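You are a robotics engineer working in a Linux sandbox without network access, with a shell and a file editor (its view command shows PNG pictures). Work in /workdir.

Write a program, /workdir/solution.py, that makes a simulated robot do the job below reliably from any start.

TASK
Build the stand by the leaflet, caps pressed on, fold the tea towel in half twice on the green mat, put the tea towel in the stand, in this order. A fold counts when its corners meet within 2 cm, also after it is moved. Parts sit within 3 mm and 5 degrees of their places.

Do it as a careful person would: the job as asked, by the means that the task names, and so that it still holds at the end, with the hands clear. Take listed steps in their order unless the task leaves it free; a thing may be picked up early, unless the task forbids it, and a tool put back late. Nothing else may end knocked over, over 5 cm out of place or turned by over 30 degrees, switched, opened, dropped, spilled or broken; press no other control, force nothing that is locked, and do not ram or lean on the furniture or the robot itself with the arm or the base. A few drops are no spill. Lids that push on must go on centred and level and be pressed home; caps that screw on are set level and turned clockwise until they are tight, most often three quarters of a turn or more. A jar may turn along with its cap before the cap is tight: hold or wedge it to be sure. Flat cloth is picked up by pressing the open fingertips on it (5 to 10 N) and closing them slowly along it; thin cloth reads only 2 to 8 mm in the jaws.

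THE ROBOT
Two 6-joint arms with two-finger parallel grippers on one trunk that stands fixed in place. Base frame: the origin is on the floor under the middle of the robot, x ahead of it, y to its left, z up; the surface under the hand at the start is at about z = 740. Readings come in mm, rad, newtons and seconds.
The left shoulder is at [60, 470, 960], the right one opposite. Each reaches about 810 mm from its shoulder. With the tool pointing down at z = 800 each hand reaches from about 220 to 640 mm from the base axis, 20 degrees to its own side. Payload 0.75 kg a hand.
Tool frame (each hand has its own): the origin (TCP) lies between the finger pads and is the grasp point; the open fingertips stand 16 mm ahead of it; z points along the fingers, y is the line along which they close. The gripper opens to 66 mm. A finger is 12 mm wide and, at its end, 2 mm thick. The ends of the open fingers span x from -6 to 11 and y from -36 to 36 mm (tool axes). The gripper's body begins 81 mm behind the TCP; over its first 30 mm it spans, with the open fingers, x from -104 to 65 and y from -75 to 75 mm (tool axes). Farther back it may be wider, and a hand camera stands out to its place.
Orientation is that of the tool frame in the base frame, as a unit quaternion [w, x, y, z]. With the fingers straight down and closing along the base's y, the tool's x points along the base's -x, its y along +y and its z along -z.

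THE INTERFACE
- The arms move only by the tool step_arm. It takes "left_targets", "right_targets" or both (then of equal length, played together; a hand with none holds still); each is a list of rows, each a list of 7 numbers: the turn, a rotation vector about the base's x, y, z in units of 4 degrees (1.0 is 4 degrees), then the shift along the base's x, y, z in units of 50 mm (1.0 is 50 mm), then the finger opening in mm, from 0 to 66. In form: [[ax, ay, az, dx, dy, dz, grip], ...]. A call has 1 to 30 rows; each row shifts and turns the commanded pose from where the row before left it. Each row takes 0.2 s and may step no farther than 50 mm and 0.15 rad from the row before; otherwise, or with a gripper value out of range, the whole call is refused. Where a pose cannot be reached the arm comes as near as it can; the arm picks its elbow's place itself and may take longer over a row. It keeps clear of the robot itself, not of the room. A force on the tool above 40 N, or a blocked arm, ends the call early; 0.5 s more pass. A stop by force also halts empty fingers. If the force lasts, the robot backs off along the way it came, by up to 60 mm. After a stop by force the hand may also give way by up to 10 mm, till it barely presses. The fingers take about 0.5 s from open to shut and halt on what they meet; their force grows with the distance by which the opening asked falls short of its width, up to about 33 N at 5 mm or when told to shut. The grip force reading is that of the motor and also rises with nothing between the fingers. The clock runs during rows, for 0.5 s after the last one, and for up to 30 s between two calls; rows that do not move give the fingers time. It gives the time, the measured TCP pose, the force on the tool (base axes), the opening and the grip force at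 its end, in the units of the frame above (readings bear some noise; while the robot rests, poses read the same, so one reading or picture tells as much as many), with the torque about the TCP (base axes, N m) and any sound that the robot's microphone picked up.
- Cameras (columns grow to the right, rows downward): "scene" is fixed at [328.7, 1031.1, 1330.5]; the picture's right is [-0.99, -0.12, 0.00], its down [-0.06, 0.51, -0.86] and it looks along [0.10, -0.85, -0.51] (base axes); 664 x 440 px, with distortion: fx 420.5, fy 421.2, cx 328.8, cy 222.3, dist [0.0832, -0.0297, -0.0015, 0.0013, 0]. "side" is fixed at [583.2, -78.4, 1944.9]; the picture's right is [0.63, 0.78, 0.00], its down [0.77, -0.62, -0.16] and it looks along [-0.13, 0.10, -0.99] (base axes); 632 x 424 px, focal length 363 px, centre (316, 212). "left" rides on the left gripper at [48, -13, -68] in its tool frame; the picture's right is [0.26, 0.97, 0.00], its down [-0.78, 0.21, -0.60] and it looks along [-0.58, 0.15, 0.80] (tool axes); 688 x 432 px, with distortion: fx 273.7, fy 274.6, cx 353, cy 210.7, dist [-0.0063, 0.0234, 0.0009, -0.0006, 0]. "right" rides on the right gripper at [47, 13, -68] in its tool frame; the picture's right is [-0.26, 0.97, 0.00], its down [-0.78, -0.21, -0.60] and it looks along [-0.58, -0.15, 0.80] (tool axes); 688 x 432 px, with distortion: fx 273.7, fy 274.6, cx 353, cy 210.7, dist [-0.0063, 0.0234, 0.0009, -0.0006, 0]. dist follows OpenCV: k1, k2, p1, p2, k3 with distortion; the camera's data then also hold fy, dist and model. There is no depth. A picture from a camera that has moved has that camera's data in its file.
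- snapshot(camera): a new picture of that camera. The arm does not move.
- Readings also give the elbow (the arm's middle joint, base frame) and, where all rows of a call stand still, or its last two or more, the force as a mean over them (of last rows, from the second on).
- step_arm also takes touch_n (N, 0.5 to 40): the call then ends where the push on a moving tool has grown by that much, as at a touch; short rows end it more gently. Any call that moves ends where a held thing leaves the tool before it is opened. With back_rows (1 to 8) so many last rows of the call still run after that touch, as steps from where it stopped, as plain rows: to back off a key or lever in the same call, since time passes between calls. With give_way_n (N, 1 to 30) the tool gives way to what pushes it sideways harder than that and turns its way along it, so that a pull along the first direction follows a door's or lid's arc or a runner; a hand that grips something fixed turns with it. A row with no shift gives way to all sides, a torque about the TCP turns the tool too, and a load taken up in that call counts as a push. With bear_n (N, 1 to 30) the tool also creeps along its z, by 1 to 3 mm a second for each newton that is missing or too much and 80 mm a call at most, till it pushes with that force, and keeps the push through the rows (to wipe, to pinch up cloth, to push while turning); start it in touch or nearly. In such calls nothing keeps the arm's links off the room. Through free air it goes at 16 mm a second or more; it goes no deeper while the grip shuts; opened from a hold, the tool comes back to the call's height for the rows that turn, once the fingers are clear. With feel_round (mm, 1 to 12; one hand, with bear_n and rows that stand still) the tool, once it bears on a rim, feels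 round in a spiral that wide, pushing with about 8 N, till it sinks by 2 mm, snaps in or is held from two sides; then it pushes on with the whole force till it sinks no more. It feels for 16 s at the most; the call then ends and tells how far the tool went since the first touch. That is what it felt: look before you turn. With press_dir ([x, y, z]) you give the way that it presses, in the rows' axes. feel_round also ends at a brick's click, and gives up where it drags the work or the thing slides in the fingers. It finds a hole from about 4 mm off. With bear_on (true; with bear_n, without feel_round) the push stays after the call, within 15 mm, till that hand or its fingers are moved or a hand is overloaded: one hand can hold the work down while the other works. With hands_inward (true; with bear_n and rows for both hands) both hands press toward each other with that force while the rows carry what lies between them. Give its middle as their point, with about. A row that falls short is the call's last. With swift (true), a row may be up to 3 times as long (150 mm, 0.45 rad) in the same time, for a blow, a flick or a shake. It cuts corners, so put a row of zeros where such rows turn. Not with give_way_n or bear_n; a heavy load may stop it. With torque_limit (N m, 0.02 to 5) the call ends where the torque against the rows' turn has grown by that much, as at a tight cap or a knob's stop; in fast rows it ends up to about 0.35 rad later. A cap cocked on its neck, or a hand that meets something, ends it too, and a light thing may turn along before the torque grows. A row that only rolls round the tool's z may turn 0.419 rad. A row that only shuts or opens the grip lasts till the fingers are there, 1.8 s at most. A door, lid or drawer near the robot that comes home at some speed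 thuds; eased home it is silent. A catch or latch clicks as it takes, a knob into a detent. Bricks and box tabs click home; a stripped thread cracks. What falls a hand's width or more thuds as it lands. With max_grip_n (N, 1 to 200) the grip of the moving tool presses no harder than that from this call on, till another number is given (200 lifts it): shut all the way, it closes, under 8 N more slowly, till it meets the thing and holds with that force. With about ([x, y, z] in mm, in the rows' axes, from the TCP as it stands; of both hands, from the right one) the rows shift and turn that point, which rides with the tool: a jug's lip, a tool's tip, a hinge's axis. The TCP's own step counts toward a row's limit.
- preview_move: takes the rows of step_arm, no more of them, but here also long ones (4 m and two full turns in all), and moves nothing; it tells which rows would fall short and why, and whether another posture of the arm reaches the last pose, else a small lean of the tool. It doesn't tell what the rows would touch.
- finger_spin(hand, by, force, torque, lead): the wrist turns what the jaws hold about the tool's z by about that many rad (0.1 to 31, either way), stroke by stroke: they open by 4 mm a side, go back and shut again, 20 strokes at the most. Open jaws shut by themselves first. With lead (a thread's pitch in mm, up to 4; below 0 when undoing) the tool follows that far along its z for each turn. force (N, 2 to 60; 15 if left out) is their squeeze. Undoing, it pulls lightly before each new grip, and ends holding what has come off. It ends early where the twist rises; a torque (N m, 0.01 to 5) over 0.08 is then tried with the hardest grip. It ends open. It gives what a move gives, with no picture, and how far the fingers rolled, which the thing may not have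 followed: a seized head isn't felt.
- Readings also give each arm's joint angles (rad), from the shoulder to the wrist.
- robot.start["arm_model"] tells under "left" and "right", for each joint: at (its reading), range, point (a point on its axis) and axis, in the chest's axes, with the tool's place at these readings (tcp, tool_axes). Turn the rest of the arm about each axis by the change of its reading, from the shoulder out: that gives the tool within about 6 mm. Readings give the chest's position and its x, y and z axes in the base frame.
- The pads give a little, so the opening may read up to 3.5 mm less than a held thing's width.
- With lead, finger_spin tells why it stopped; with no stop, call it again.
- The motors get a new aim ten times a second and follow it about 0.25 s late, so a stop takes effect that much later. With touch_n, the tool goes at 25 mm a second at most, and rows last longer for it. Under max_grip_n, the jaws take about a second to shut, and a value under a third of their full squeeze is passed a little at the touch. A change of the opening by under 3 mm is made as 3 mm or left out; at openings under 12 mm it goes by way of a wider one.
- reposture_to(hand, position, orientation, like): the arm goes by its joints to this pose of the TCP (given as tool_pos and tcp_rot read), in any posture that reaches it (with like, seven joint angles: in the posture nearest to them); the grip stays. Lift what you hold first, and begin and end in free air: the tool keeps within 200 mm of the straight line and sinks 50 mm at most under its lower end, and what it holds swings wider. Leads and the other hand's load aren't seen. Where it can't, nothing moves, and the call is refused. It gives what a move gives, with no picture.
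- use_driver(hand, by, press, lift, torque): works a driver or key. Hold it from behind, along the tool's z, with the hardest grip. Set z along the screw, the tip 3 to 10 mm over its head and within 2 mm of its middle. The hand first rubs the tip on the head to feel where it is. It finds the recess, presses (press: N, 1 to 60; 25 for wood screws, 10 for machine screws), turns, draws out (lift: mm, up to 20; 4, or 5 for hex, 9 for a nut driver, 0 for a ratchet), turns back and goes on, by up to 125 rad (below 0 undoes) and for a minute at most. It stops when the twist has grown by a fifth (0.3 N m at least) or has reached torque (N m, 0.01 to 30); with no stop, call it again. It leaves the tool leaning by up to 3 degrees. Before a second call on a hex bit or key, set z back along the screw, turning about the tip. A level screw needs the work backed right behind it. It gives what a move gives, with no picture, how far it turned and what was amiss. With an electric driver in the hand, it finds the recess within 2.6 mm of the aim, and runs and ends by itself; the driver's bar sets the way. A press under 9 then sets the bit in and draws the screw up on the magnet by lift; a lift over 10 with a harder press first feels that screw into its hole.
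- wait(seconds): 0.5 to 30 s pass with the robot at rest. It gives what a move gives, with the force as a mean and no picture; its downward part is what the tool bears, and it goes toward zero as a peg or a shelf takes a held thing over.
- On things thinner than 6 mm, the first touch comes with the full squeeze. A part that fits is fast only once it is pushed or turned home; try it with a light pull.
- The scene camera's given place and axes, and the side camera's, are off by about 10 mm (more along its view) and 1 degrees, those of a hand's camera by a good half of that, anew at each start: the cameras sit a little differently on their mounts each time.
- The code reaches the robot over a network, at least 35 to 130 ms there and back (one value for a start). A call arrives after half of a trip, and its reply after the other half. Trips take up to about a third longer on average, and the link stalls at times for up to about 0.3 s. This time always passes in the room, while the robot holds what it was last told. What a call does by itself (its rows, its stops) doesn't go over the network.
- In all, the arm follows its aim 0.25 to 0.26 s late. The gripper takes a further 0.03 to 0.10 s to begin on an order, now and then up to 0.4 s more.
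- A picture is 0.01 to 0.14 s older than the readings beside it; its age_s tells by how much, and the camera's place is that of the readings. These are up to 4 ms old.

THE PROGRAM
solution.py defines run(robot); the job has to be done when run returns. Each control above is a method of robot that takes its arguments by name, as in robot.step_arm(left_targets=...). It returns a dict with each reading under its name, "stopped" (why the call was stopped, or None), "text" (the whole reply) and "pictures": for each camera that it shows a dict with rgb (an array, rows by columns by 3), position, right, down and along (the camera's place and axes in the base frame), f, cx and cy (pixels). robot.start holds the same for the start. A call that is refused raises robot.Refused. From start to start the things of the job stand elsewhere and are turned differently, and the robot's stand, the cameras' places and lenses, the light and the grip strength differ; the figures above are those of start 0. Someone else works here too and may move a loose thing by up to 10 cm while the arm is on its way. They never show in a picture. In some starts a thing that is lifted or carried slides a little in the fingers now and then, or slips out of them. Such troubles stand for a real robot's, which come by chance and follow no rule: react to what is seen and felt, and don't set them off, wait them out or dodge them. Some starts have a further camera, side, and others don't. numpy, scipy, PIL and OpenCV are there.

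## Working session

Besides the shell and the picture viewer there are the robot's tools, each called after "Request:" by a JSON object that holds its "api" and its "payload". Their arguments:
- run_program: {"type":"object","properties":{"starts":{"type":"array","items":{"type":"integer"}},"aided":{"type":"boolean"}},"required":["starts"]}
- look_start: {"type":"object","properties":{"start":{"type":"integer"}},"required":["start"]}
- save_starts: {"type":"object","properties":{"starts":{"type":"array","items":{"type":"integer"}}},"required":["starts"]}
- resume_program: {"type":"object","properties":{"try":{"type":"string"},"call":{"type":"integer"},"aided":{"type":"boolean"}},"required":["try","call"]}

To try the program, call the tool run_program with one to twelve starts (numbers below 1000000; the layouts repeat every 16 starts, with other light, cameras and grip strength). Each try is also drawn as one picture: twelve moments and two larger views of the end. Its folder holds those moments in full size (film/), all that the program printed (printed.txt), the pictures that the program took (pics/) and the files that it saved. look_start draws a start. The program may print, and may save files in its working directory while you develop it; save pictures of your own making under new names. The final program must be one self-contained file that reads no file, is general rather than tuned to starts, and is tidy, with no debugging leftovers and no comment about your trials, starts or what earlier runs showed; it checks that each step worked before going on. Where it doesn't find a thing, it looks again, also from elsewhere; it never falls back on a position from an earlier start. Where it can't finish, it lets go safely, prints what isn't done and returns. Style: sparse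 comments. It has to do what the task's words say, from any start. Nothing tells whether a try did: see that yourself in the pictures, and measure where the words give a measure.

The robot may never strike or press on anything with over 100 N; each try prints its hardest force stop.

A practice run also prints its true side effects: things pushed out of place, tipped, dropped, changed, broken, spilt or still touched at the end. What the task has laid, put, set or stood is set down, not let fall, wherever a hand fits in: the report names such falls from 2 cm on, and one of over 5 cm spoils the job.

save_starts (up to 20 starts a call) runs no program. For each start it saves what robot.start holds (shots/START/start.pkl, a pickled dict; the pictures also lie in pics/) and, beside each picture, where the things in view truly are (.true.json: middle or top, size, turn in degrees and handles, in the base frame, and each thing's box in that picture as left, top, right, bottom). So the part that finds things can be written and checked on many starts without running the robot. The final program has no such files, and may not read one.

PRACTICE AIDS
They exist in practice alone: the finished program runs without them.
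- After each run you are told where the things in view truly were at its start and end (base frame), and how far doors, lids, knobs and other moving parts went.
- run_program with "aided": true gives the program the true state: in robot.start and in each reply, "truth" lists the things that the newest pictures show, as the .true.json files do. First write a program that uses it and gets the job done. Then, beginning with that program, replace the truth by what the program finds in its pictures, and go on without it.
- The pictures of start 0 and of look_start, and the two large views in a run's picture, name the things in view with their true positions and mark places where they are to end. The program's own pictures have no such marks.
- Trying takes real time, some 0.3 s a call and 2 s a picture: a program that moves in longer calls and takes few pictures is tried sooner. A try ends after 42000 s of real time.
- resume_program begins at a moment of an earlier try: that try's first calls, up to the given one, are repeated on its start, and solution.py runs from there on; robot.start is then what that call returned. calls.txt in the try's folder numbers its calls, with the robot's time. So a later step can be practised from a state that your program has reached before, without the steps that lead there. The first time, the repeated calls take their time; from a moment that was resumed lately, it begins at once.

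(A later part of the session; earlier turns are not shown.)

View /workdir/view/a.png

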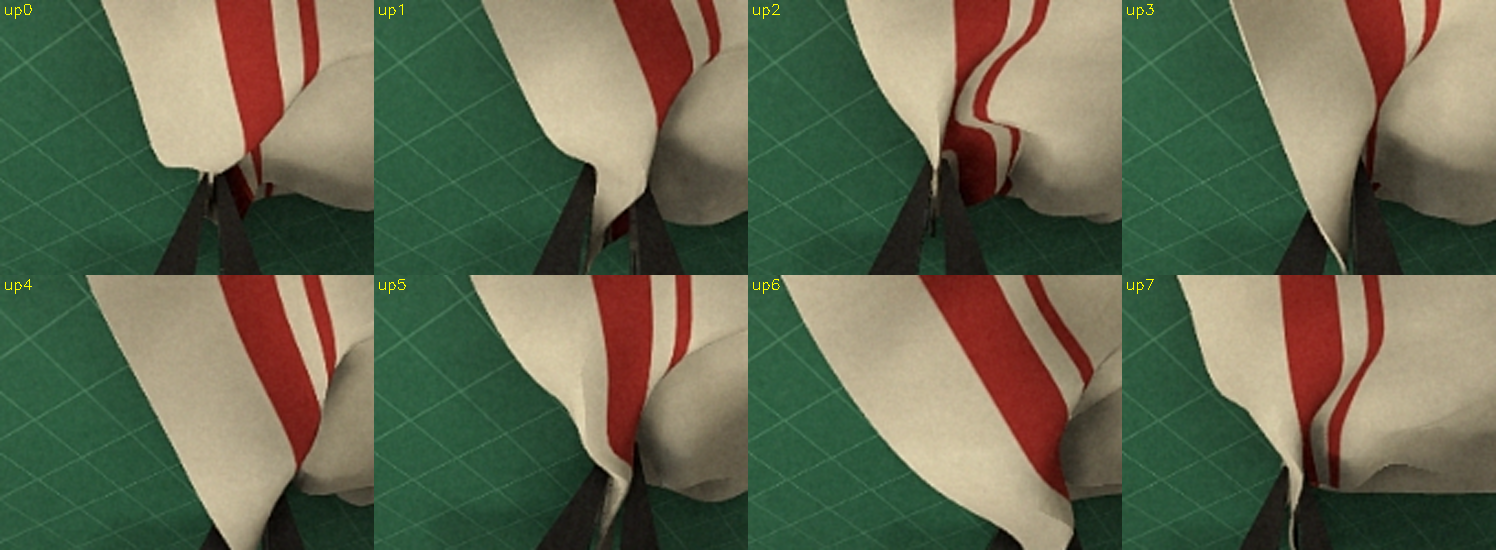

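```bash
cd /workdir/dev && cat > t39.py <<'EOF'
from lib import *
A=[s for s in shots('057_start9',tint=False) if s.tag=='far']
B=[s for s in shots('062_start12',tint=False) if s.tag=='end']
E=[e for e in records('063_start12','peek') if e[2]!='scene']
g=lambda t,n=0:[e[3] for e in E if e[1]==t][n]
z=lambda im,x,y,w=240,h=150:cv2.resize(im[y:y+h,x:x+w],None,fx=3,fy=3,interpolation=cv2.INTER_CUBIC)
grid([z(A[2].rgb,200,30,),z(B[0].rgb,235,20),z(g('before0'),235,0),z(g('scooped'),235,0),z(g('up0'),235,0),z(g('before1'),235,0)],cols=2,scale=0.9,labels=['057 far','062 end','before0','scooped0','up0','before1'])
EOF
python3 t39.py
```

```text
(no output)
```

View /workdir/view/a.png

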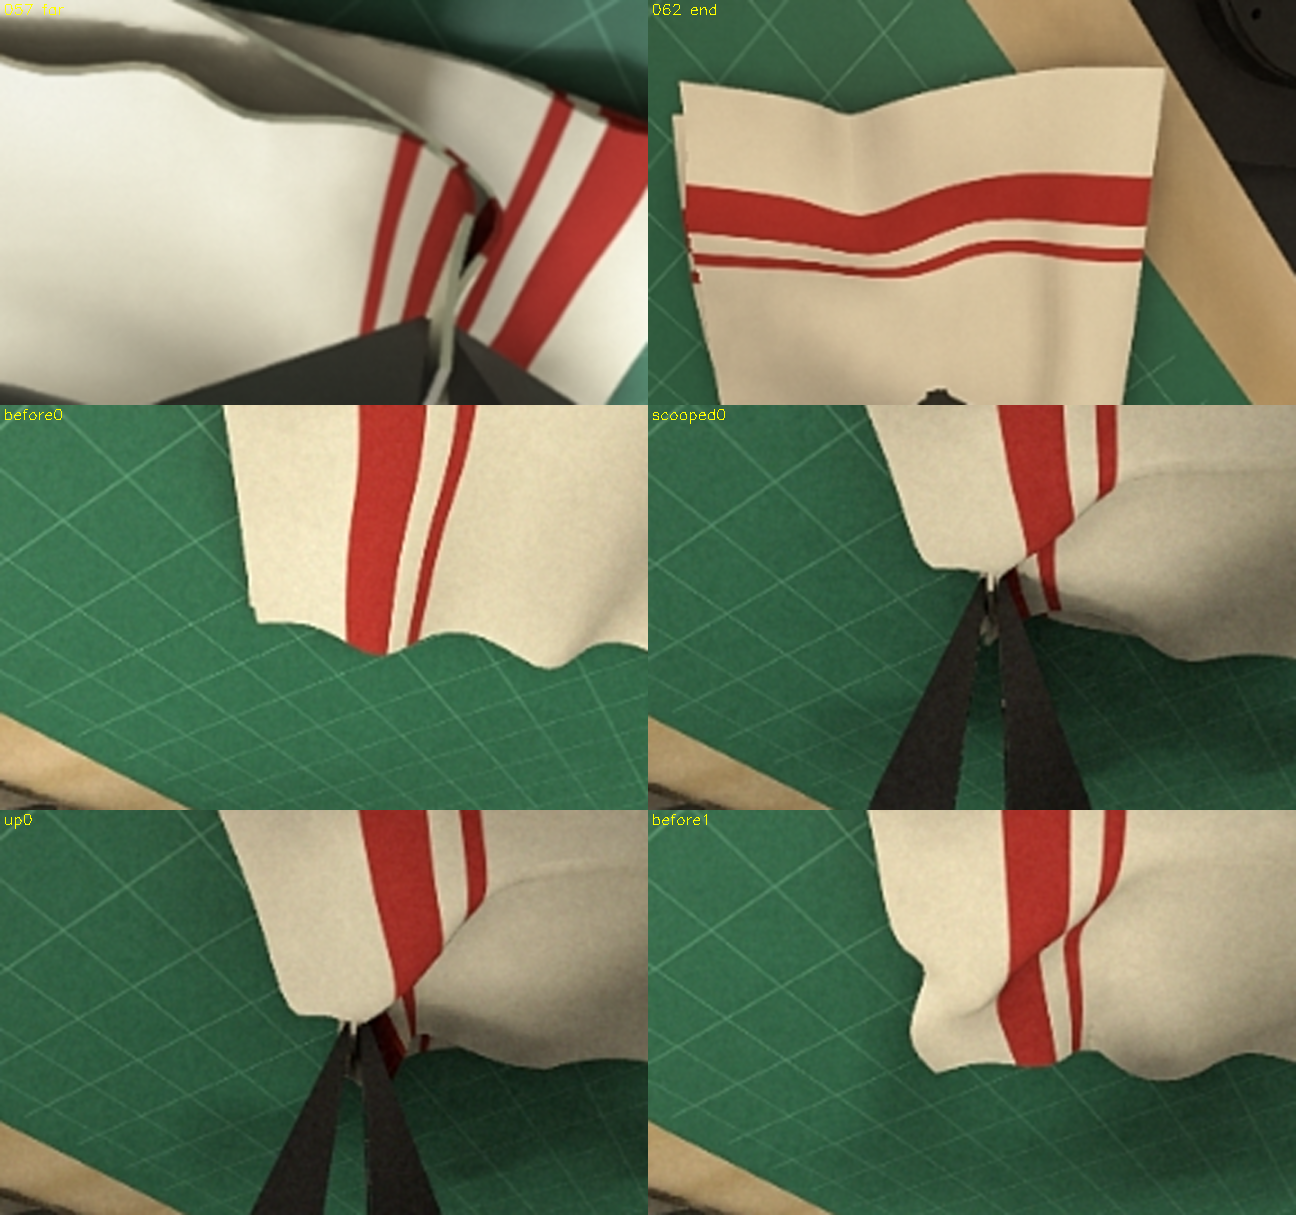

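```bash
cd /workdir && python3 - <<'EOF'
p='/workdir/src/h_towel.py'; s=open(p).read()
s=s.replace("np.array([0, arm.side * 165, 0])","np.array([0, arm.side * 145, 0])")
s=s.replace("both(near, (2 * hem, 120), (hem - 5, P['lift2']))","both(near, (2 * hem, 120), (hem - 5, P['lift2'] + 28 - hem))")
s=s.replace("both(far, (-165, 178))","both(far, (hem - 193, 206 - hem))")
s=s.replace("for stops in ((-120, 150),), ((-60, 90), (-35, 48)):","for stops in ((hem - 148, 178 - hem),), ((-55, 78), (-35, 48)):")
old=s[s.index("        self.move_together(both(far, (-4, 20), (0, 10)), speed=60)"):s.index("        peek(self, 'opened')")]
new='''        self.move_together(both(far, (-4, 22), (0, P['drop2'])), speed=60)
        say('   pinned', *[np.r_[apply(inverse(far), tips(arm)), deg(np.arcsin(arm.pose[2, 1]))] for arm in self.arms]); peek(self, 'laid')  #dev
        self.follow(both(far, (P['open2'] / 2 - P['lag2'], P['drop2'])), speed=20, grips=dict.fromkeys(self.arms, P['open2']))
        self.send({arm: [arm.aim] * 2 for arm in self.arms})
        for arm in self.arms: self.shoot(arm, 'open')  #dev
        peek(self, 'half')  #dev
        self.move_together(both(far, (P['open2'] / 2 + P['sweep2'], P['drop2'])), speed=30)
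        for arm in self.arms: self.shoot(arm, 'open')  #dev
'''
s=s.replace(old,new)
s=s.replace("force=7, mu=0.4, outside=7, layer=1.45, tilt=13,","force=8, mu=0.3, outside=7, layer=1.2, tilt=5, drop2=10, lag2=12, sweep2=25,").replace("scoop2=36, hem2=28","scoop2=64, hem2=57").replace("open2=50","open2=66")
open(p,'w').write(s)
EOF
python3 dev/build.py dev/devtools.py dev/e29.py
```

```text
(no output)
```

Request:
{"api": "resume_program", "payload": {"try": "044_start12", "call": 144, "aided": true}}

```text
start 12: the program ran to its end; ended at 314 s after 55 calls; force stops 0; side effects: none; picture: runs/064_start12/film.png
truly, at the start (base frame, mm): stand middle [481.0, -457.0, 779.0], turned -79.0 degrees; long slat middle [315.0, 302.0, 745.0], turned 96.0 degrees; long slat middle [391.0, 348.0, 754.0], turned -82.0 degrees; long slat middle [434.0, 354.0, 754.0], turned -82.0 degrees; long slat middle [476.0, 360.0, 754.0], turned -82.0 degrees; short slat middle [513.0, 406.0, 754.0], turned -82.0 degrees; short slat middle [555.0, 412.0, 754.0], turned -82.0 degrees; short slat middle [597.0, 418.0, 754.0], turned -82.0 degrees; short slat middle [680.0, 393.0, 751.0], turned -69.0 degrees; price board middle [481.0, -457.0, 778.0], turned -79.0 degrees; dowel cap middle [575.0, 238.0, 758.0], turned -51.0 degrees; dowel cap middle [651.0, 239.0, 758.0], turned 46.0 degrees; tea towel middle [481.0, -37.0, 741.0], its own corners [[408.0, 201.0, 757.0], [288.0, -178.0, 741.0], [550.0, -270.0, 741.0], [668.0, 111.0, 741.0]], 100% lying open; green mat top [485.0, -70.0, 740.0], turned -90.0 degrees; stand top [481.0, -457.0, 752.0], turned -79.0 degrees; slat board middle [497.0, 363.0, 744.0], turned -82.0 degrees
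truly, at the end (base frame, mm): stand middle [481.0, -457.0, 779.0], turned -79.0 degrees; long slat middle [315.0, 302.0, 745.0], turned 96.0 degrees; long slat middle [391.0, 348.0, 754.0], turned -82.0 degrees; long slat middle [434.0, 354.0, 754.0], turned -82.0 degrees; long slat middle [476.0, 360.0, 754.0], turned -82.0 degrees; short slat middle [513.0, 406.0, 754.0], turned -82.0 degrees; short slat middle [555.0, 412.0, 754.0], turned -82.0 degrees; short slat middle [597.0, 418.0, 754.0], turned -82.0 degrees; short slat middle [680.0, 393.0, 751.0], turned -69.0 degrees; price board middle [514.0, -644.0, 766.0], turned -169.0 degrees; dowel cap middle [575.0, 238.0, 758.0], turned -51.0 degrees; dowel cap middle [651.0, 239.0, 758.0], turned 46.0 degrees; tea towel middle [434.0, -95.0, 746.0], its own corners [[532.0, -26.0, 743.0], [519.0, -65.0, 762.0], [533.0, -34.0, 755.0], [531.0, -35.0, 743.0]], 27% lying open; green mat top [485.0, -70.0, 740.0], turned -90.0 degrees; stand top [481.0, -457.0, 752.0], turned -79.0 degrees; slat board middle [497.0, 363.0, 744.0], turned -82.0 degrees
```

```bash
cd /workdir/dev && grep -v "shot\|settle" ../runs/064_start12/log.txt | cut -c1-200 | tail -n +2; python3 t30.py 064_start12 start,end,onend,far,scooped,turned,laid,half,opened open,folded,end
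```

```text
PEEK 4 start [[446,184,743],[456,-215,741],[460,-214,742],[451,179,743]] gaps [5,-5,0] [4,1,1]
   slide [-3.4  -7.37  5.02] [ -4.31 -13.69  -0.5 ] 295.12
PEEK 12 turned [[660,69,743],[392,-213,741],[394,-215,743],[660,61,743]] gaps [0,-8,0] [2,-2,2]
END right [ 387.41 -221.4   741.  ] [ 281.84 -139.13  741.  ] 133.84 -127.93 0.84
PEEK 15 end [[660,69,743],[392,-213,741],[394,-215,743],[660,61,743]] gaps [0,-8,0] [2,-2,2]
   on end [-0.08 -1.31 -1.2  -0.11] [-1.78 -0.93  0.29 -0.09]
SCOOP [10.1  -6.1  -6.5  18.7  -3.59 -4.73  0.33] [  3.    -1.3   -7.2   12.6  -14.27 -10.07   1.52]
PEEK 25 scooped [[642,65,743],[416,-176,741],[420,-178,743],[639,55,743]] gaps [-3,-10,0] [4,-2,2]
   lifted 3.4 2.5
PEEK 28 lifted [[525,-66,743],[385,-217,975],[389,-220,990],[522,-76,743]] gaps [-3,-10,0] [4,-3,15]
PEEK 33 far [[524,-66,743],[411,-183,860],[415,-186,875],[521,-76,743]] gaps [-3,-10,0] [4,-3,15]
FAR [527.47 -73.76 741.  ] 3.0 0.81 [202.55 -86.63   0.  ]
PEEK 37 far [[524,-66,743],[474,-140,787],[478,-143,802],[521,-76,743]] gaps [-3,-10,0] [4,-3,15] second [50,74,-44] [43,67,-59] worst 107
FAR [522.36 -73.1  741.  ] 1.5 0.81 [199.94 -82.2    0.  ]
   pinned [-55.68  57.61  13.64   0.07] [-56.57 -47.16  12.46  -3.74]
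PEEK 39 laid [[523,-66,743],[488,-109,752],[491,-113,767],[520,-75,743]] gaps [-3,-9,0] [3,-4,15] second [35,43,-9] [29,38,-24] worst 62
PEEK 44 half [[524,-67,744],[498,-103,763],[522,-76,756],[520,-75,743]] gaps [-4,-8,-1] [24,27,-7] second [26,36,-19] [-2,1,-13] worst 48
PEEK 48 opened [[532,-26,744],[518,-66,764],[534,-34,756],[532,-35,743]] gaps [0,-9,-1] [16,32,-8] second [14,40,-20] [-2,-1,-13] worst 47
PEEK 52 fold2 [[532,-26,743],[519,-65,762],[533,-34,755],[531,-35,743]] gaps [-1,-9,0] [14,31,-7] second [13,39,-19] [-2,-1,-12] worst 45
FOLD2 [[44.0, 20.0, 2.0], [5.0, 8.0, 21.0], [38.0, 15.0, 14.0], [36.0, 16.0, 2.0]]
FOLD2 done 55
```

```bash
cd /workdir && wc -l src/*.py dev/devtools.py
```

```text
  112 src/a_geom.py
  300 src/b_arm.py
  215 src/c_shot.py
  129 src/d_fit.py
  297 src/e_find.py
  121 src/f_hand.py
  358 src/g_build.py
  240 src/h_towel.py
   85 dev/devtools.py
 1857 total
```

```bash
cd /workdir && cat src/h_towel.py
```

```text
# ---------------------------------------------------------------- the towel

P = dict(aside=12, ahead=18, roll=15, force=8, mu=0.3, outside=7, layer=1.2, tilt=5, drop2=10, lag2=12, sweep2=25, slide=4, taut=7, scoop2=64, hem2=57, aside2=12, pitch2=34, pitch2l=28, open2=66, lift2=265, lead2=2, taut2=8)  #dev
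PINCH = 48.0
STAND_BOX = [list(itertools.product(np.linspace(-146, 146, 9), (-116, 116), (-12, 0)))]
BUILT_BOX = [list(itertools.product(np.linspace(-146, 146, 9), (-116, 116), (-12, WOOD_TOP)))]
HALF_WIDTH = 68.0


def over(arm, point, heading, pitch=0.0, roll=0.0):
    """The fingertips at point, the hand leaning as far as its reach asks for."""
    point = np.asarray(point, float)
    pose = frame(point, spin(toward(heading) * roll)) @ tip_pose(np.zeros(3), heading, pitch)
    return leaned(arm, pose, point, 0.12)


def tips(arm):
    return apply(arm.pose, TIP * UP)


class Folder(Builder):
    """Folds the towel and lays it in the stand."""

    def cloth(self, shots):
        box = BUILT_BOX if self.built else STAND_BOX
        return ClothView([shot.without(box, self.stand) for shot in shots], self.mat)

    def look_over_mat(self, places, tag):
        shots = []
        for arm in self.arms:
            shots += [self.look(arm, np.array([x, self.mat[1, 3] + arm.side * 160, CLOTH]), 0, 340, 12, 8, tag) for x in places]
            self.rest(arm)
        return self.cloth(shots)

    def lane(self):
        """The y at which the open towel lies on the mat, clear of the stand."""
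        return max(self.mat[1, 3] + np.clip(-self.mat[1, 3], -30, 30), apply(self.stand, STAND_BOX[0])[:, 1].max() + 230)

    def square_towel(self):
        """Slides the open towel until both of its far corners are in reach; returns its pose."""
        for attempt in range(3):
            towel, share = self.look_over_mat((310, 460, 600), 'towel').whole(TOWEL)
            home = frame([min(towel[0, 3], max(390, self.mat[0, 3] - 78)), self.lane(), CLOTH])
            say('TOWEL', towel[:3, 3], float(deg(bearing(towel[:, 0]))), float(share), 'home', home[:3, 3]); peek(self, 'towel')  #dev
            if share < 0.4:
                raise Trouble('the towel does not lie open')
            spots = {arm: np.array([-65.0, arm.side * 140, 0]) for arm in self.arms}
            pulls = {arm: (apply(towel, spot), apply(home, spot)) for arm, spot in spots.items()}
            if attempt == 2 or max(norm(b - a) for a, b in pulls.values()) < 20:
                return towel
            self.drag(pulls, 0, 5)

    def pinch_corner(self, arm, towel):
        """Pinches up the far corner on the arm's side; returns the hand's pitch."""
        corner = towel @ frame([TOWEL[0], arm.side * TOWEL[1], 0])
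        shot = self.look(arm, apply(corner, [-25, -arm.side * 25, 0]), 0, 210, 13, 12, 'corner')
        corner, share = self.cloth([shot]).corner(corner, arm.side, (50, 50), 40)
        say('CORNER', arm.name, corner[:3, 3], float(deg(bearing(corner[:, 0]))), float(share))  #dev
        if share < 0.6:
            raise Trouble('a corner of the towel is not where it was')
        heading, inward = bearing(corner[:, 0]), -arm.side * corner[:3, 1]
        end = apply(corner, [-P['ahead'], 0, 0]) + (P['aside'] + PINCH) * inward
        pitch = least_pitch(arm, end - 8 * corner[:3, 0], heading)
        end -= 18 * pitch * corner[:3, 0]
        start = end - (PINCH / 2 - 1) * inward
        self.travel(arm, tip_pose(start + 70 * UP, heading, pitch), tip_pose(start + 9 * UP, heading, pitch), opening=PINCH)
        self.settle(arm, within=2)
        self.move(arm, tip_pose(start - 6 * UP, heading, pitch), speed=30)
        self.move_together({arm: [tip_pose(end - 6 * UP, heading, pitch)]}, speed=12, pressing=True, grips={arm: 0})
        self.jaws(arm, 0, 2)
        say('PINCH', arm.name, float(deg(pitch)), arm.opening, arm.force, (arm.pose - arm.goal)[:3, 3])  #dev
        self.move(arm, tip_pose(end + 14 * UP, heading, pitch), speed=60)
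        if arm.opening < 1:
            raise Trouble(f'the {arm.name} hand missed the towel')
        return pitch

    def far_corners(self, edge, legs, reach, tag):
        """The corners at both ends of a far edge as each hand sees them from where it is, and how well."""
        found = [self.cloth([self.shoot(arm, tag)]).corner(edge @ frame([0, arm.side * TOWEL[1], 0]), arm.side, legs, reach, 6)
                 for arm in self.arms]
        corners, shares = np.array([corner[:3, 3] for corner, _ in found]), np.array([share for _, share in found])
        c = peek(self, tag); say('FAR', tag, corners[:, :2].ravel(), shares, *([] if c is None else ['lower', (corners - c[[0, 1]])[:, :2].ravel(), 'top', (corners - c[[3, 2]])[:, :2].ravel()]))  #dev
        return corners, shares

    def fold_lengthwise(self):
        """Lifts the towel by its far corners, lays half of it toward the robot and the other half back over it."""
        towel = self.square_towel()
        pitches = {arm: self.pinch_corner(arm, towel) for arm in self.arms}
        span, length = norm((self.left.goal - self.right.goal)[:2, 3]), 2 * TOWEL[0] - P['ahead']
        edge = frame([self.mat[0, 3] - 12, self.lane() - 10, CLOTH])

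        def both(*stops):
            """Each stop: where the held edge is, from where it is to end, its height and the added pitch and roll."""
            return {arm: [over(arm, apply(edge, [x - P['ahead'], arm.side * span / 2, height]), bearing(edge[:, 0]),
                               min(pitch + rad(lean), rad(38)), arm.side * rad(roll)) for x, height, lean, roll in stops]
                    for arm, pitch in pitches.items()}

        lift = both((95, length, 35, 0))
        self.move_together({arm: [shifted(arm.goal, [-40, 0, 120])] + lift[arm] for arm in self.arms}, speed=120)
        for _ in range(8):
            span += 8
            self.move_together(both((95, length, 35, 0)))
            reached = (tips(self.left) - tips(self.right))[1]
            if span - reached > 4:
                break
        span = reached
        say('span', span, self.left.opening, self.right.opening); peek(self, 'hang')  #dev
        self.move_together(both((75, length - 70, 30, 0), (-20, 145, 15, 0), (-104, 140, 5, 0)), speed=80)
        edge = shifted(edge, [-8, 12, 0])
        stops = (-80, 80, 25, 0), (-35, 44, 35, 0)
        for look in range(4):
            self.move_together(both(*stops), speed=80)
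            expected = apply(edge, [[0, TOWEL[1], 0], [0, -TOWEL[1], 0]])
            corners, shares = self.far_corners(edge, (16, 30), 40, 'edge')
            corners = np.where(shares[:, None] > 0.45, corners, expected + 6 * edge[:3, 0])
            edge = frame(corners.mean(0), rz(bearing(corners[0] - corners[1]) - np.pi / 2))
            if look and shares.min() > 0.45:
                break
            stops = (-10, 28, 28, 0),
        self.move_together(both((0, 24, 5, P['roll']), (1, 8, 0, P['roll'] / 2)), speed=60)
        for arm in self.arms: self.shoot(arm, 'low')  #dev
        self.move_together(both((1, -2, 0, 0)), speed=30)
        span += 54
        self.move_together(both((1, -2, 0, 0)), speed=20, pressing=True, grips=dict.fromkeys(self.arms, PINCH))
        say('released', edge[:2, 3], float(deg(bearing(edge[:, 0]))), *[(arm.pose - arm.goal)[:3, 3] for arm in self.arms])  #dev
        self.move_together({arm: [raised(arm.pose, 15), leaned(arm, raised(arm.goal, 130))] for arm in self.arms}, speed=80)
        peek(self, 'laid1')  #dev
        return edge

    def slide(self, start, end, spots):
        """Presses the fingertips on spots of the towel, {arm: spot}, and takes it, taut, from one level pose to another."""
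        middle = np.mean(list(spots.values()), axis=0)

        def poses(height, *shares):
            return {arm: [over(arm, apply(blend(start, end, share), spot + P['taut'] * (share > 0) * unit(spot - middle)) + height * UP, 0)
                          for share in shares] for arm, spot in spots.items()}

        for arm in spots:
            self.travel(arm, *poses(45, 0)[arm], *poses(14, 0)[arm], opening=0)
        self.move_together(poses(2, 0), speed=30)
        self.move_together(poses(2, 0.05, 0.25, 0.5, 0.75, 1), speed=50, push=-P['slide'] * UP)
        say('   slide', *[tips(arm) - apply(end, spot) for arm, spot in spots.items()], float(norm(tips(self.left) - tips(self.right))))  #dev
        for arm in spots:
            arm.goal = arm.pose
        self.move_together({arm: [raised(arm.pose, 15), leaned(arm, raised(arm.pose, 70))] for arm in spots}, speed=80)
        for arm in spots:
            self.rest(arm)

    def measure_end(self, arm, guess):
        """The end of the folded towel near guess, with x pointing out of it, and half its width."""
        for _ in range(2):
            spot = apply(guess, [-15, 0, 0])
            view = self.cloth([self.look(arm, spot, arm.natural_heading(spot), 230, 13, 12, 'end')])
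            found = [view.corner(guess @ frame([0, side * HALF_WIDTH, 0]), side, (45, 45), 45, 18) for side in (1, -1)]
            (first, second), share = (corner[:3, 3] for corner, _ in found), min(share for _, share in found)
            say('END', arm.name, first, second, float(norm(first - second)), float(deg(bearing(first - second))) - 90, float(share)); peek(self, 'end')  #dev
            if share > 0.5 and abs(norm(first - second) / 2 - HALF_WIDTH) < 12:
                return frame((first + second) / 2, rz(bearing(first - second) - np.pi / 2)), norm(first - second) / 2
        raise Trouble('an end of the towel is not where it was')

    def scoop(self, hands, inward, opening, layers):
        """Gathers all layers at an edge: one finger pins them and the other sweeps in along the mat.

        hands is {arm: (spot on the edge, heading, pitch)}.
        """
        def poses(widths, height=0.0):
            tilts = [spin(np.cross(inward, UP) * min(np.arctan2(P['layer'] * layers, width), rad(P['tilt']))) for width in widths]
            return {arm: [frame(spot + (opening - width - P['outside']) * inward + (height - 1) * UP, tilt)
                          @ tip_pose(width / 2 * inward, heading, pitch) for width, tilt in zip(widths, tilts)]
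                    for arm, (spot, heading, pitch) in hands.items()}

        for arm in hands:
            self.travel(arm, leaned(arm, *poses([opening], 50)[arm], margin=0), *poses([opening], 25)[arm], opening=opening)
        self.move_together(poses([opening], 9), speed=60)
        self.settle(*hands, within=2)
        self.move_together(poses([opening]), speed=30)
        self.move_together(poses([opening] * 2), speed=0, push=-P['force'] * UP)
        say('   on end', *[np.r_[tips(arm) - apply(arm.goal, TIP * UP), deg(turn_of(arm.pose @ inverse(arm.goal)) @ np.cross(inward, UP))] for arm in hands])  #dev
        widths = np.linspace(opening, 0, int(opening / 4) + 1)[1:]
        self.follow(poses(widths), speed=0, push=P['force'] * (P['mu'] * inward - UP), grips=dict.fromkeys(hands, 0))
        self.send({arm: [arm.aim] * 2 for arm in hands})
        say('SCOOP', *[np.r_[arm.opening, arm.force, tips(arm) - apply(arm.goal, TIP * UP)] for arm in hands]); peek(self, 'scooped')  #dev
        self.move_together(poses([0], 15), speed=60)
        say('   lifted', *[arm.opening for arm in hands])  #dev
        for arm in hands:
            if arm.opening < 1:
                raise Trouble(f'the {arm.name} hand missed the towel')

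    def fold_across(self, edge):
        """Turns the strip until both hands can take one end, and lays that end on the other.

        Returns the open end, with x pointing out of it, and the side on which the corners lie.
        """
        side = 1 if self.mat[1, 3] > -45 else -1
        lead, rear = self.arms[::side]
        turned = frame([self.mat[0, 3] - 6, 8 if side > 0 else -20, CLOTH], rz(side * rad(46)))
        self.slide(edge @ frame([-HALF_WIDTH, 0, 0]), turned, {arm: np.array([0, arm.side * 145, 0]) for arm in self.arms})
        peek(self, 'turned')  #dev
        near, half = self.measure_end(lead, turned @ frame([0, side * TOWEL[1], 0], rz(side * np.pi / 2)))
        near = near @ HALF_TURN
        pitches = {lead: rad(P['pitch2l']), rear: rad(P['pitch2'])}
        hem, aside = P['hem2'], half - P['aside2']

        def heading(arm, at):
            return bearing(at[:, 0]) - arm.side * np.pi / 2

        def both(at, *stops):
            """Each stop: where the held end is from at, and its height."""
            return {arm: [over(arm, apply(at, [x - hem, arm.side * (aside + (P['lead2'] if arm is lead else P['taut2'])), height]),
                               heading(arm, at), pitches[arm]) for x, height in stops] for arm in self.arms}

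        self.scoop({arm: (apply(near, [0, arm.side * aside, 0]), heading(arm, near), pitch) for arm, pitch in pitches.items()},
                   near[:3, 0], P['scoop2'], 2)
        self.move_together(both(near, (2 * hem, 120), (hem - 5, P['lift2'] + 28 - hem)), speed=100)
        peek(self, 'lifted')  #dev
        far = near @ frame([187, 0, 0])
        self.move_together(both(far, (hem - 193, 206 - hem)), speed=80)
        for stops in ((hem - 148, 178 - hem),), ((-55, 78), (-35, 48)):
            self.move_together(both(far, *stops), speed=80)
            view = self.cloth([self.shoot(arm, 'far') for arm in self.arms])
            corner, share = view.corner(far @ frame([0, side * half, 0]), side, (100, 25), 45)
            c = peek(self, 'far'); say('FAR', corner[:3, 3], float(deg(bearing(corner[:, 0]) - bearing(near[:, 0]))), float(share), apply(inverse(near), corner[:3, 3]))  #dev
            if share > 0.45:
                far = corner @ frame([0, -side * half, 0])
        self.move_together(both(far, (-4, 22), (0, P['drop2'])), speed=60)
        say('   pinned', *[np.r_[apply(inverse(far), tips(arm)), deg(np.arcsin(arm.pose[2, 1]))] for arm in self.arms]); peek(self, 'laid')  #dev
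        self.follow(both(far, (P['open2'] / 2 - P['lag2'], P['drop2'])), speed=20, grips=dict.fromkeys(self.arms, P['open2']))
        self.send({arm: [arm.aim] * 2 for arm in self.arms})
        for arm in self.arms: self.shoot(arm, 'open')  #dev
        peek(self, 'half')  #dev
        self.move_together(both(far, (P['open2'] / 2 + P['sweep2'], P['drop2'])), speed=30)
        for arm in self.arms: self.shoot(arm, 'open')  #dev
        peek(self, 'opened')  #dev
        self.move_together({arm: [raised(arm.pose, 15), leaned(arm, shifted(arm.goal, -110 * arm.goal[:3, 2]))] for arm in self.arms}, speed=80)
        for arm in self.arms:
            self.rest(arm)
        c = peek(self, 'fold2'); say('FOLD2', *([] if c is None else [apply(inverse(corner), c).round().tolist()]))  #dev
        return far, side
```

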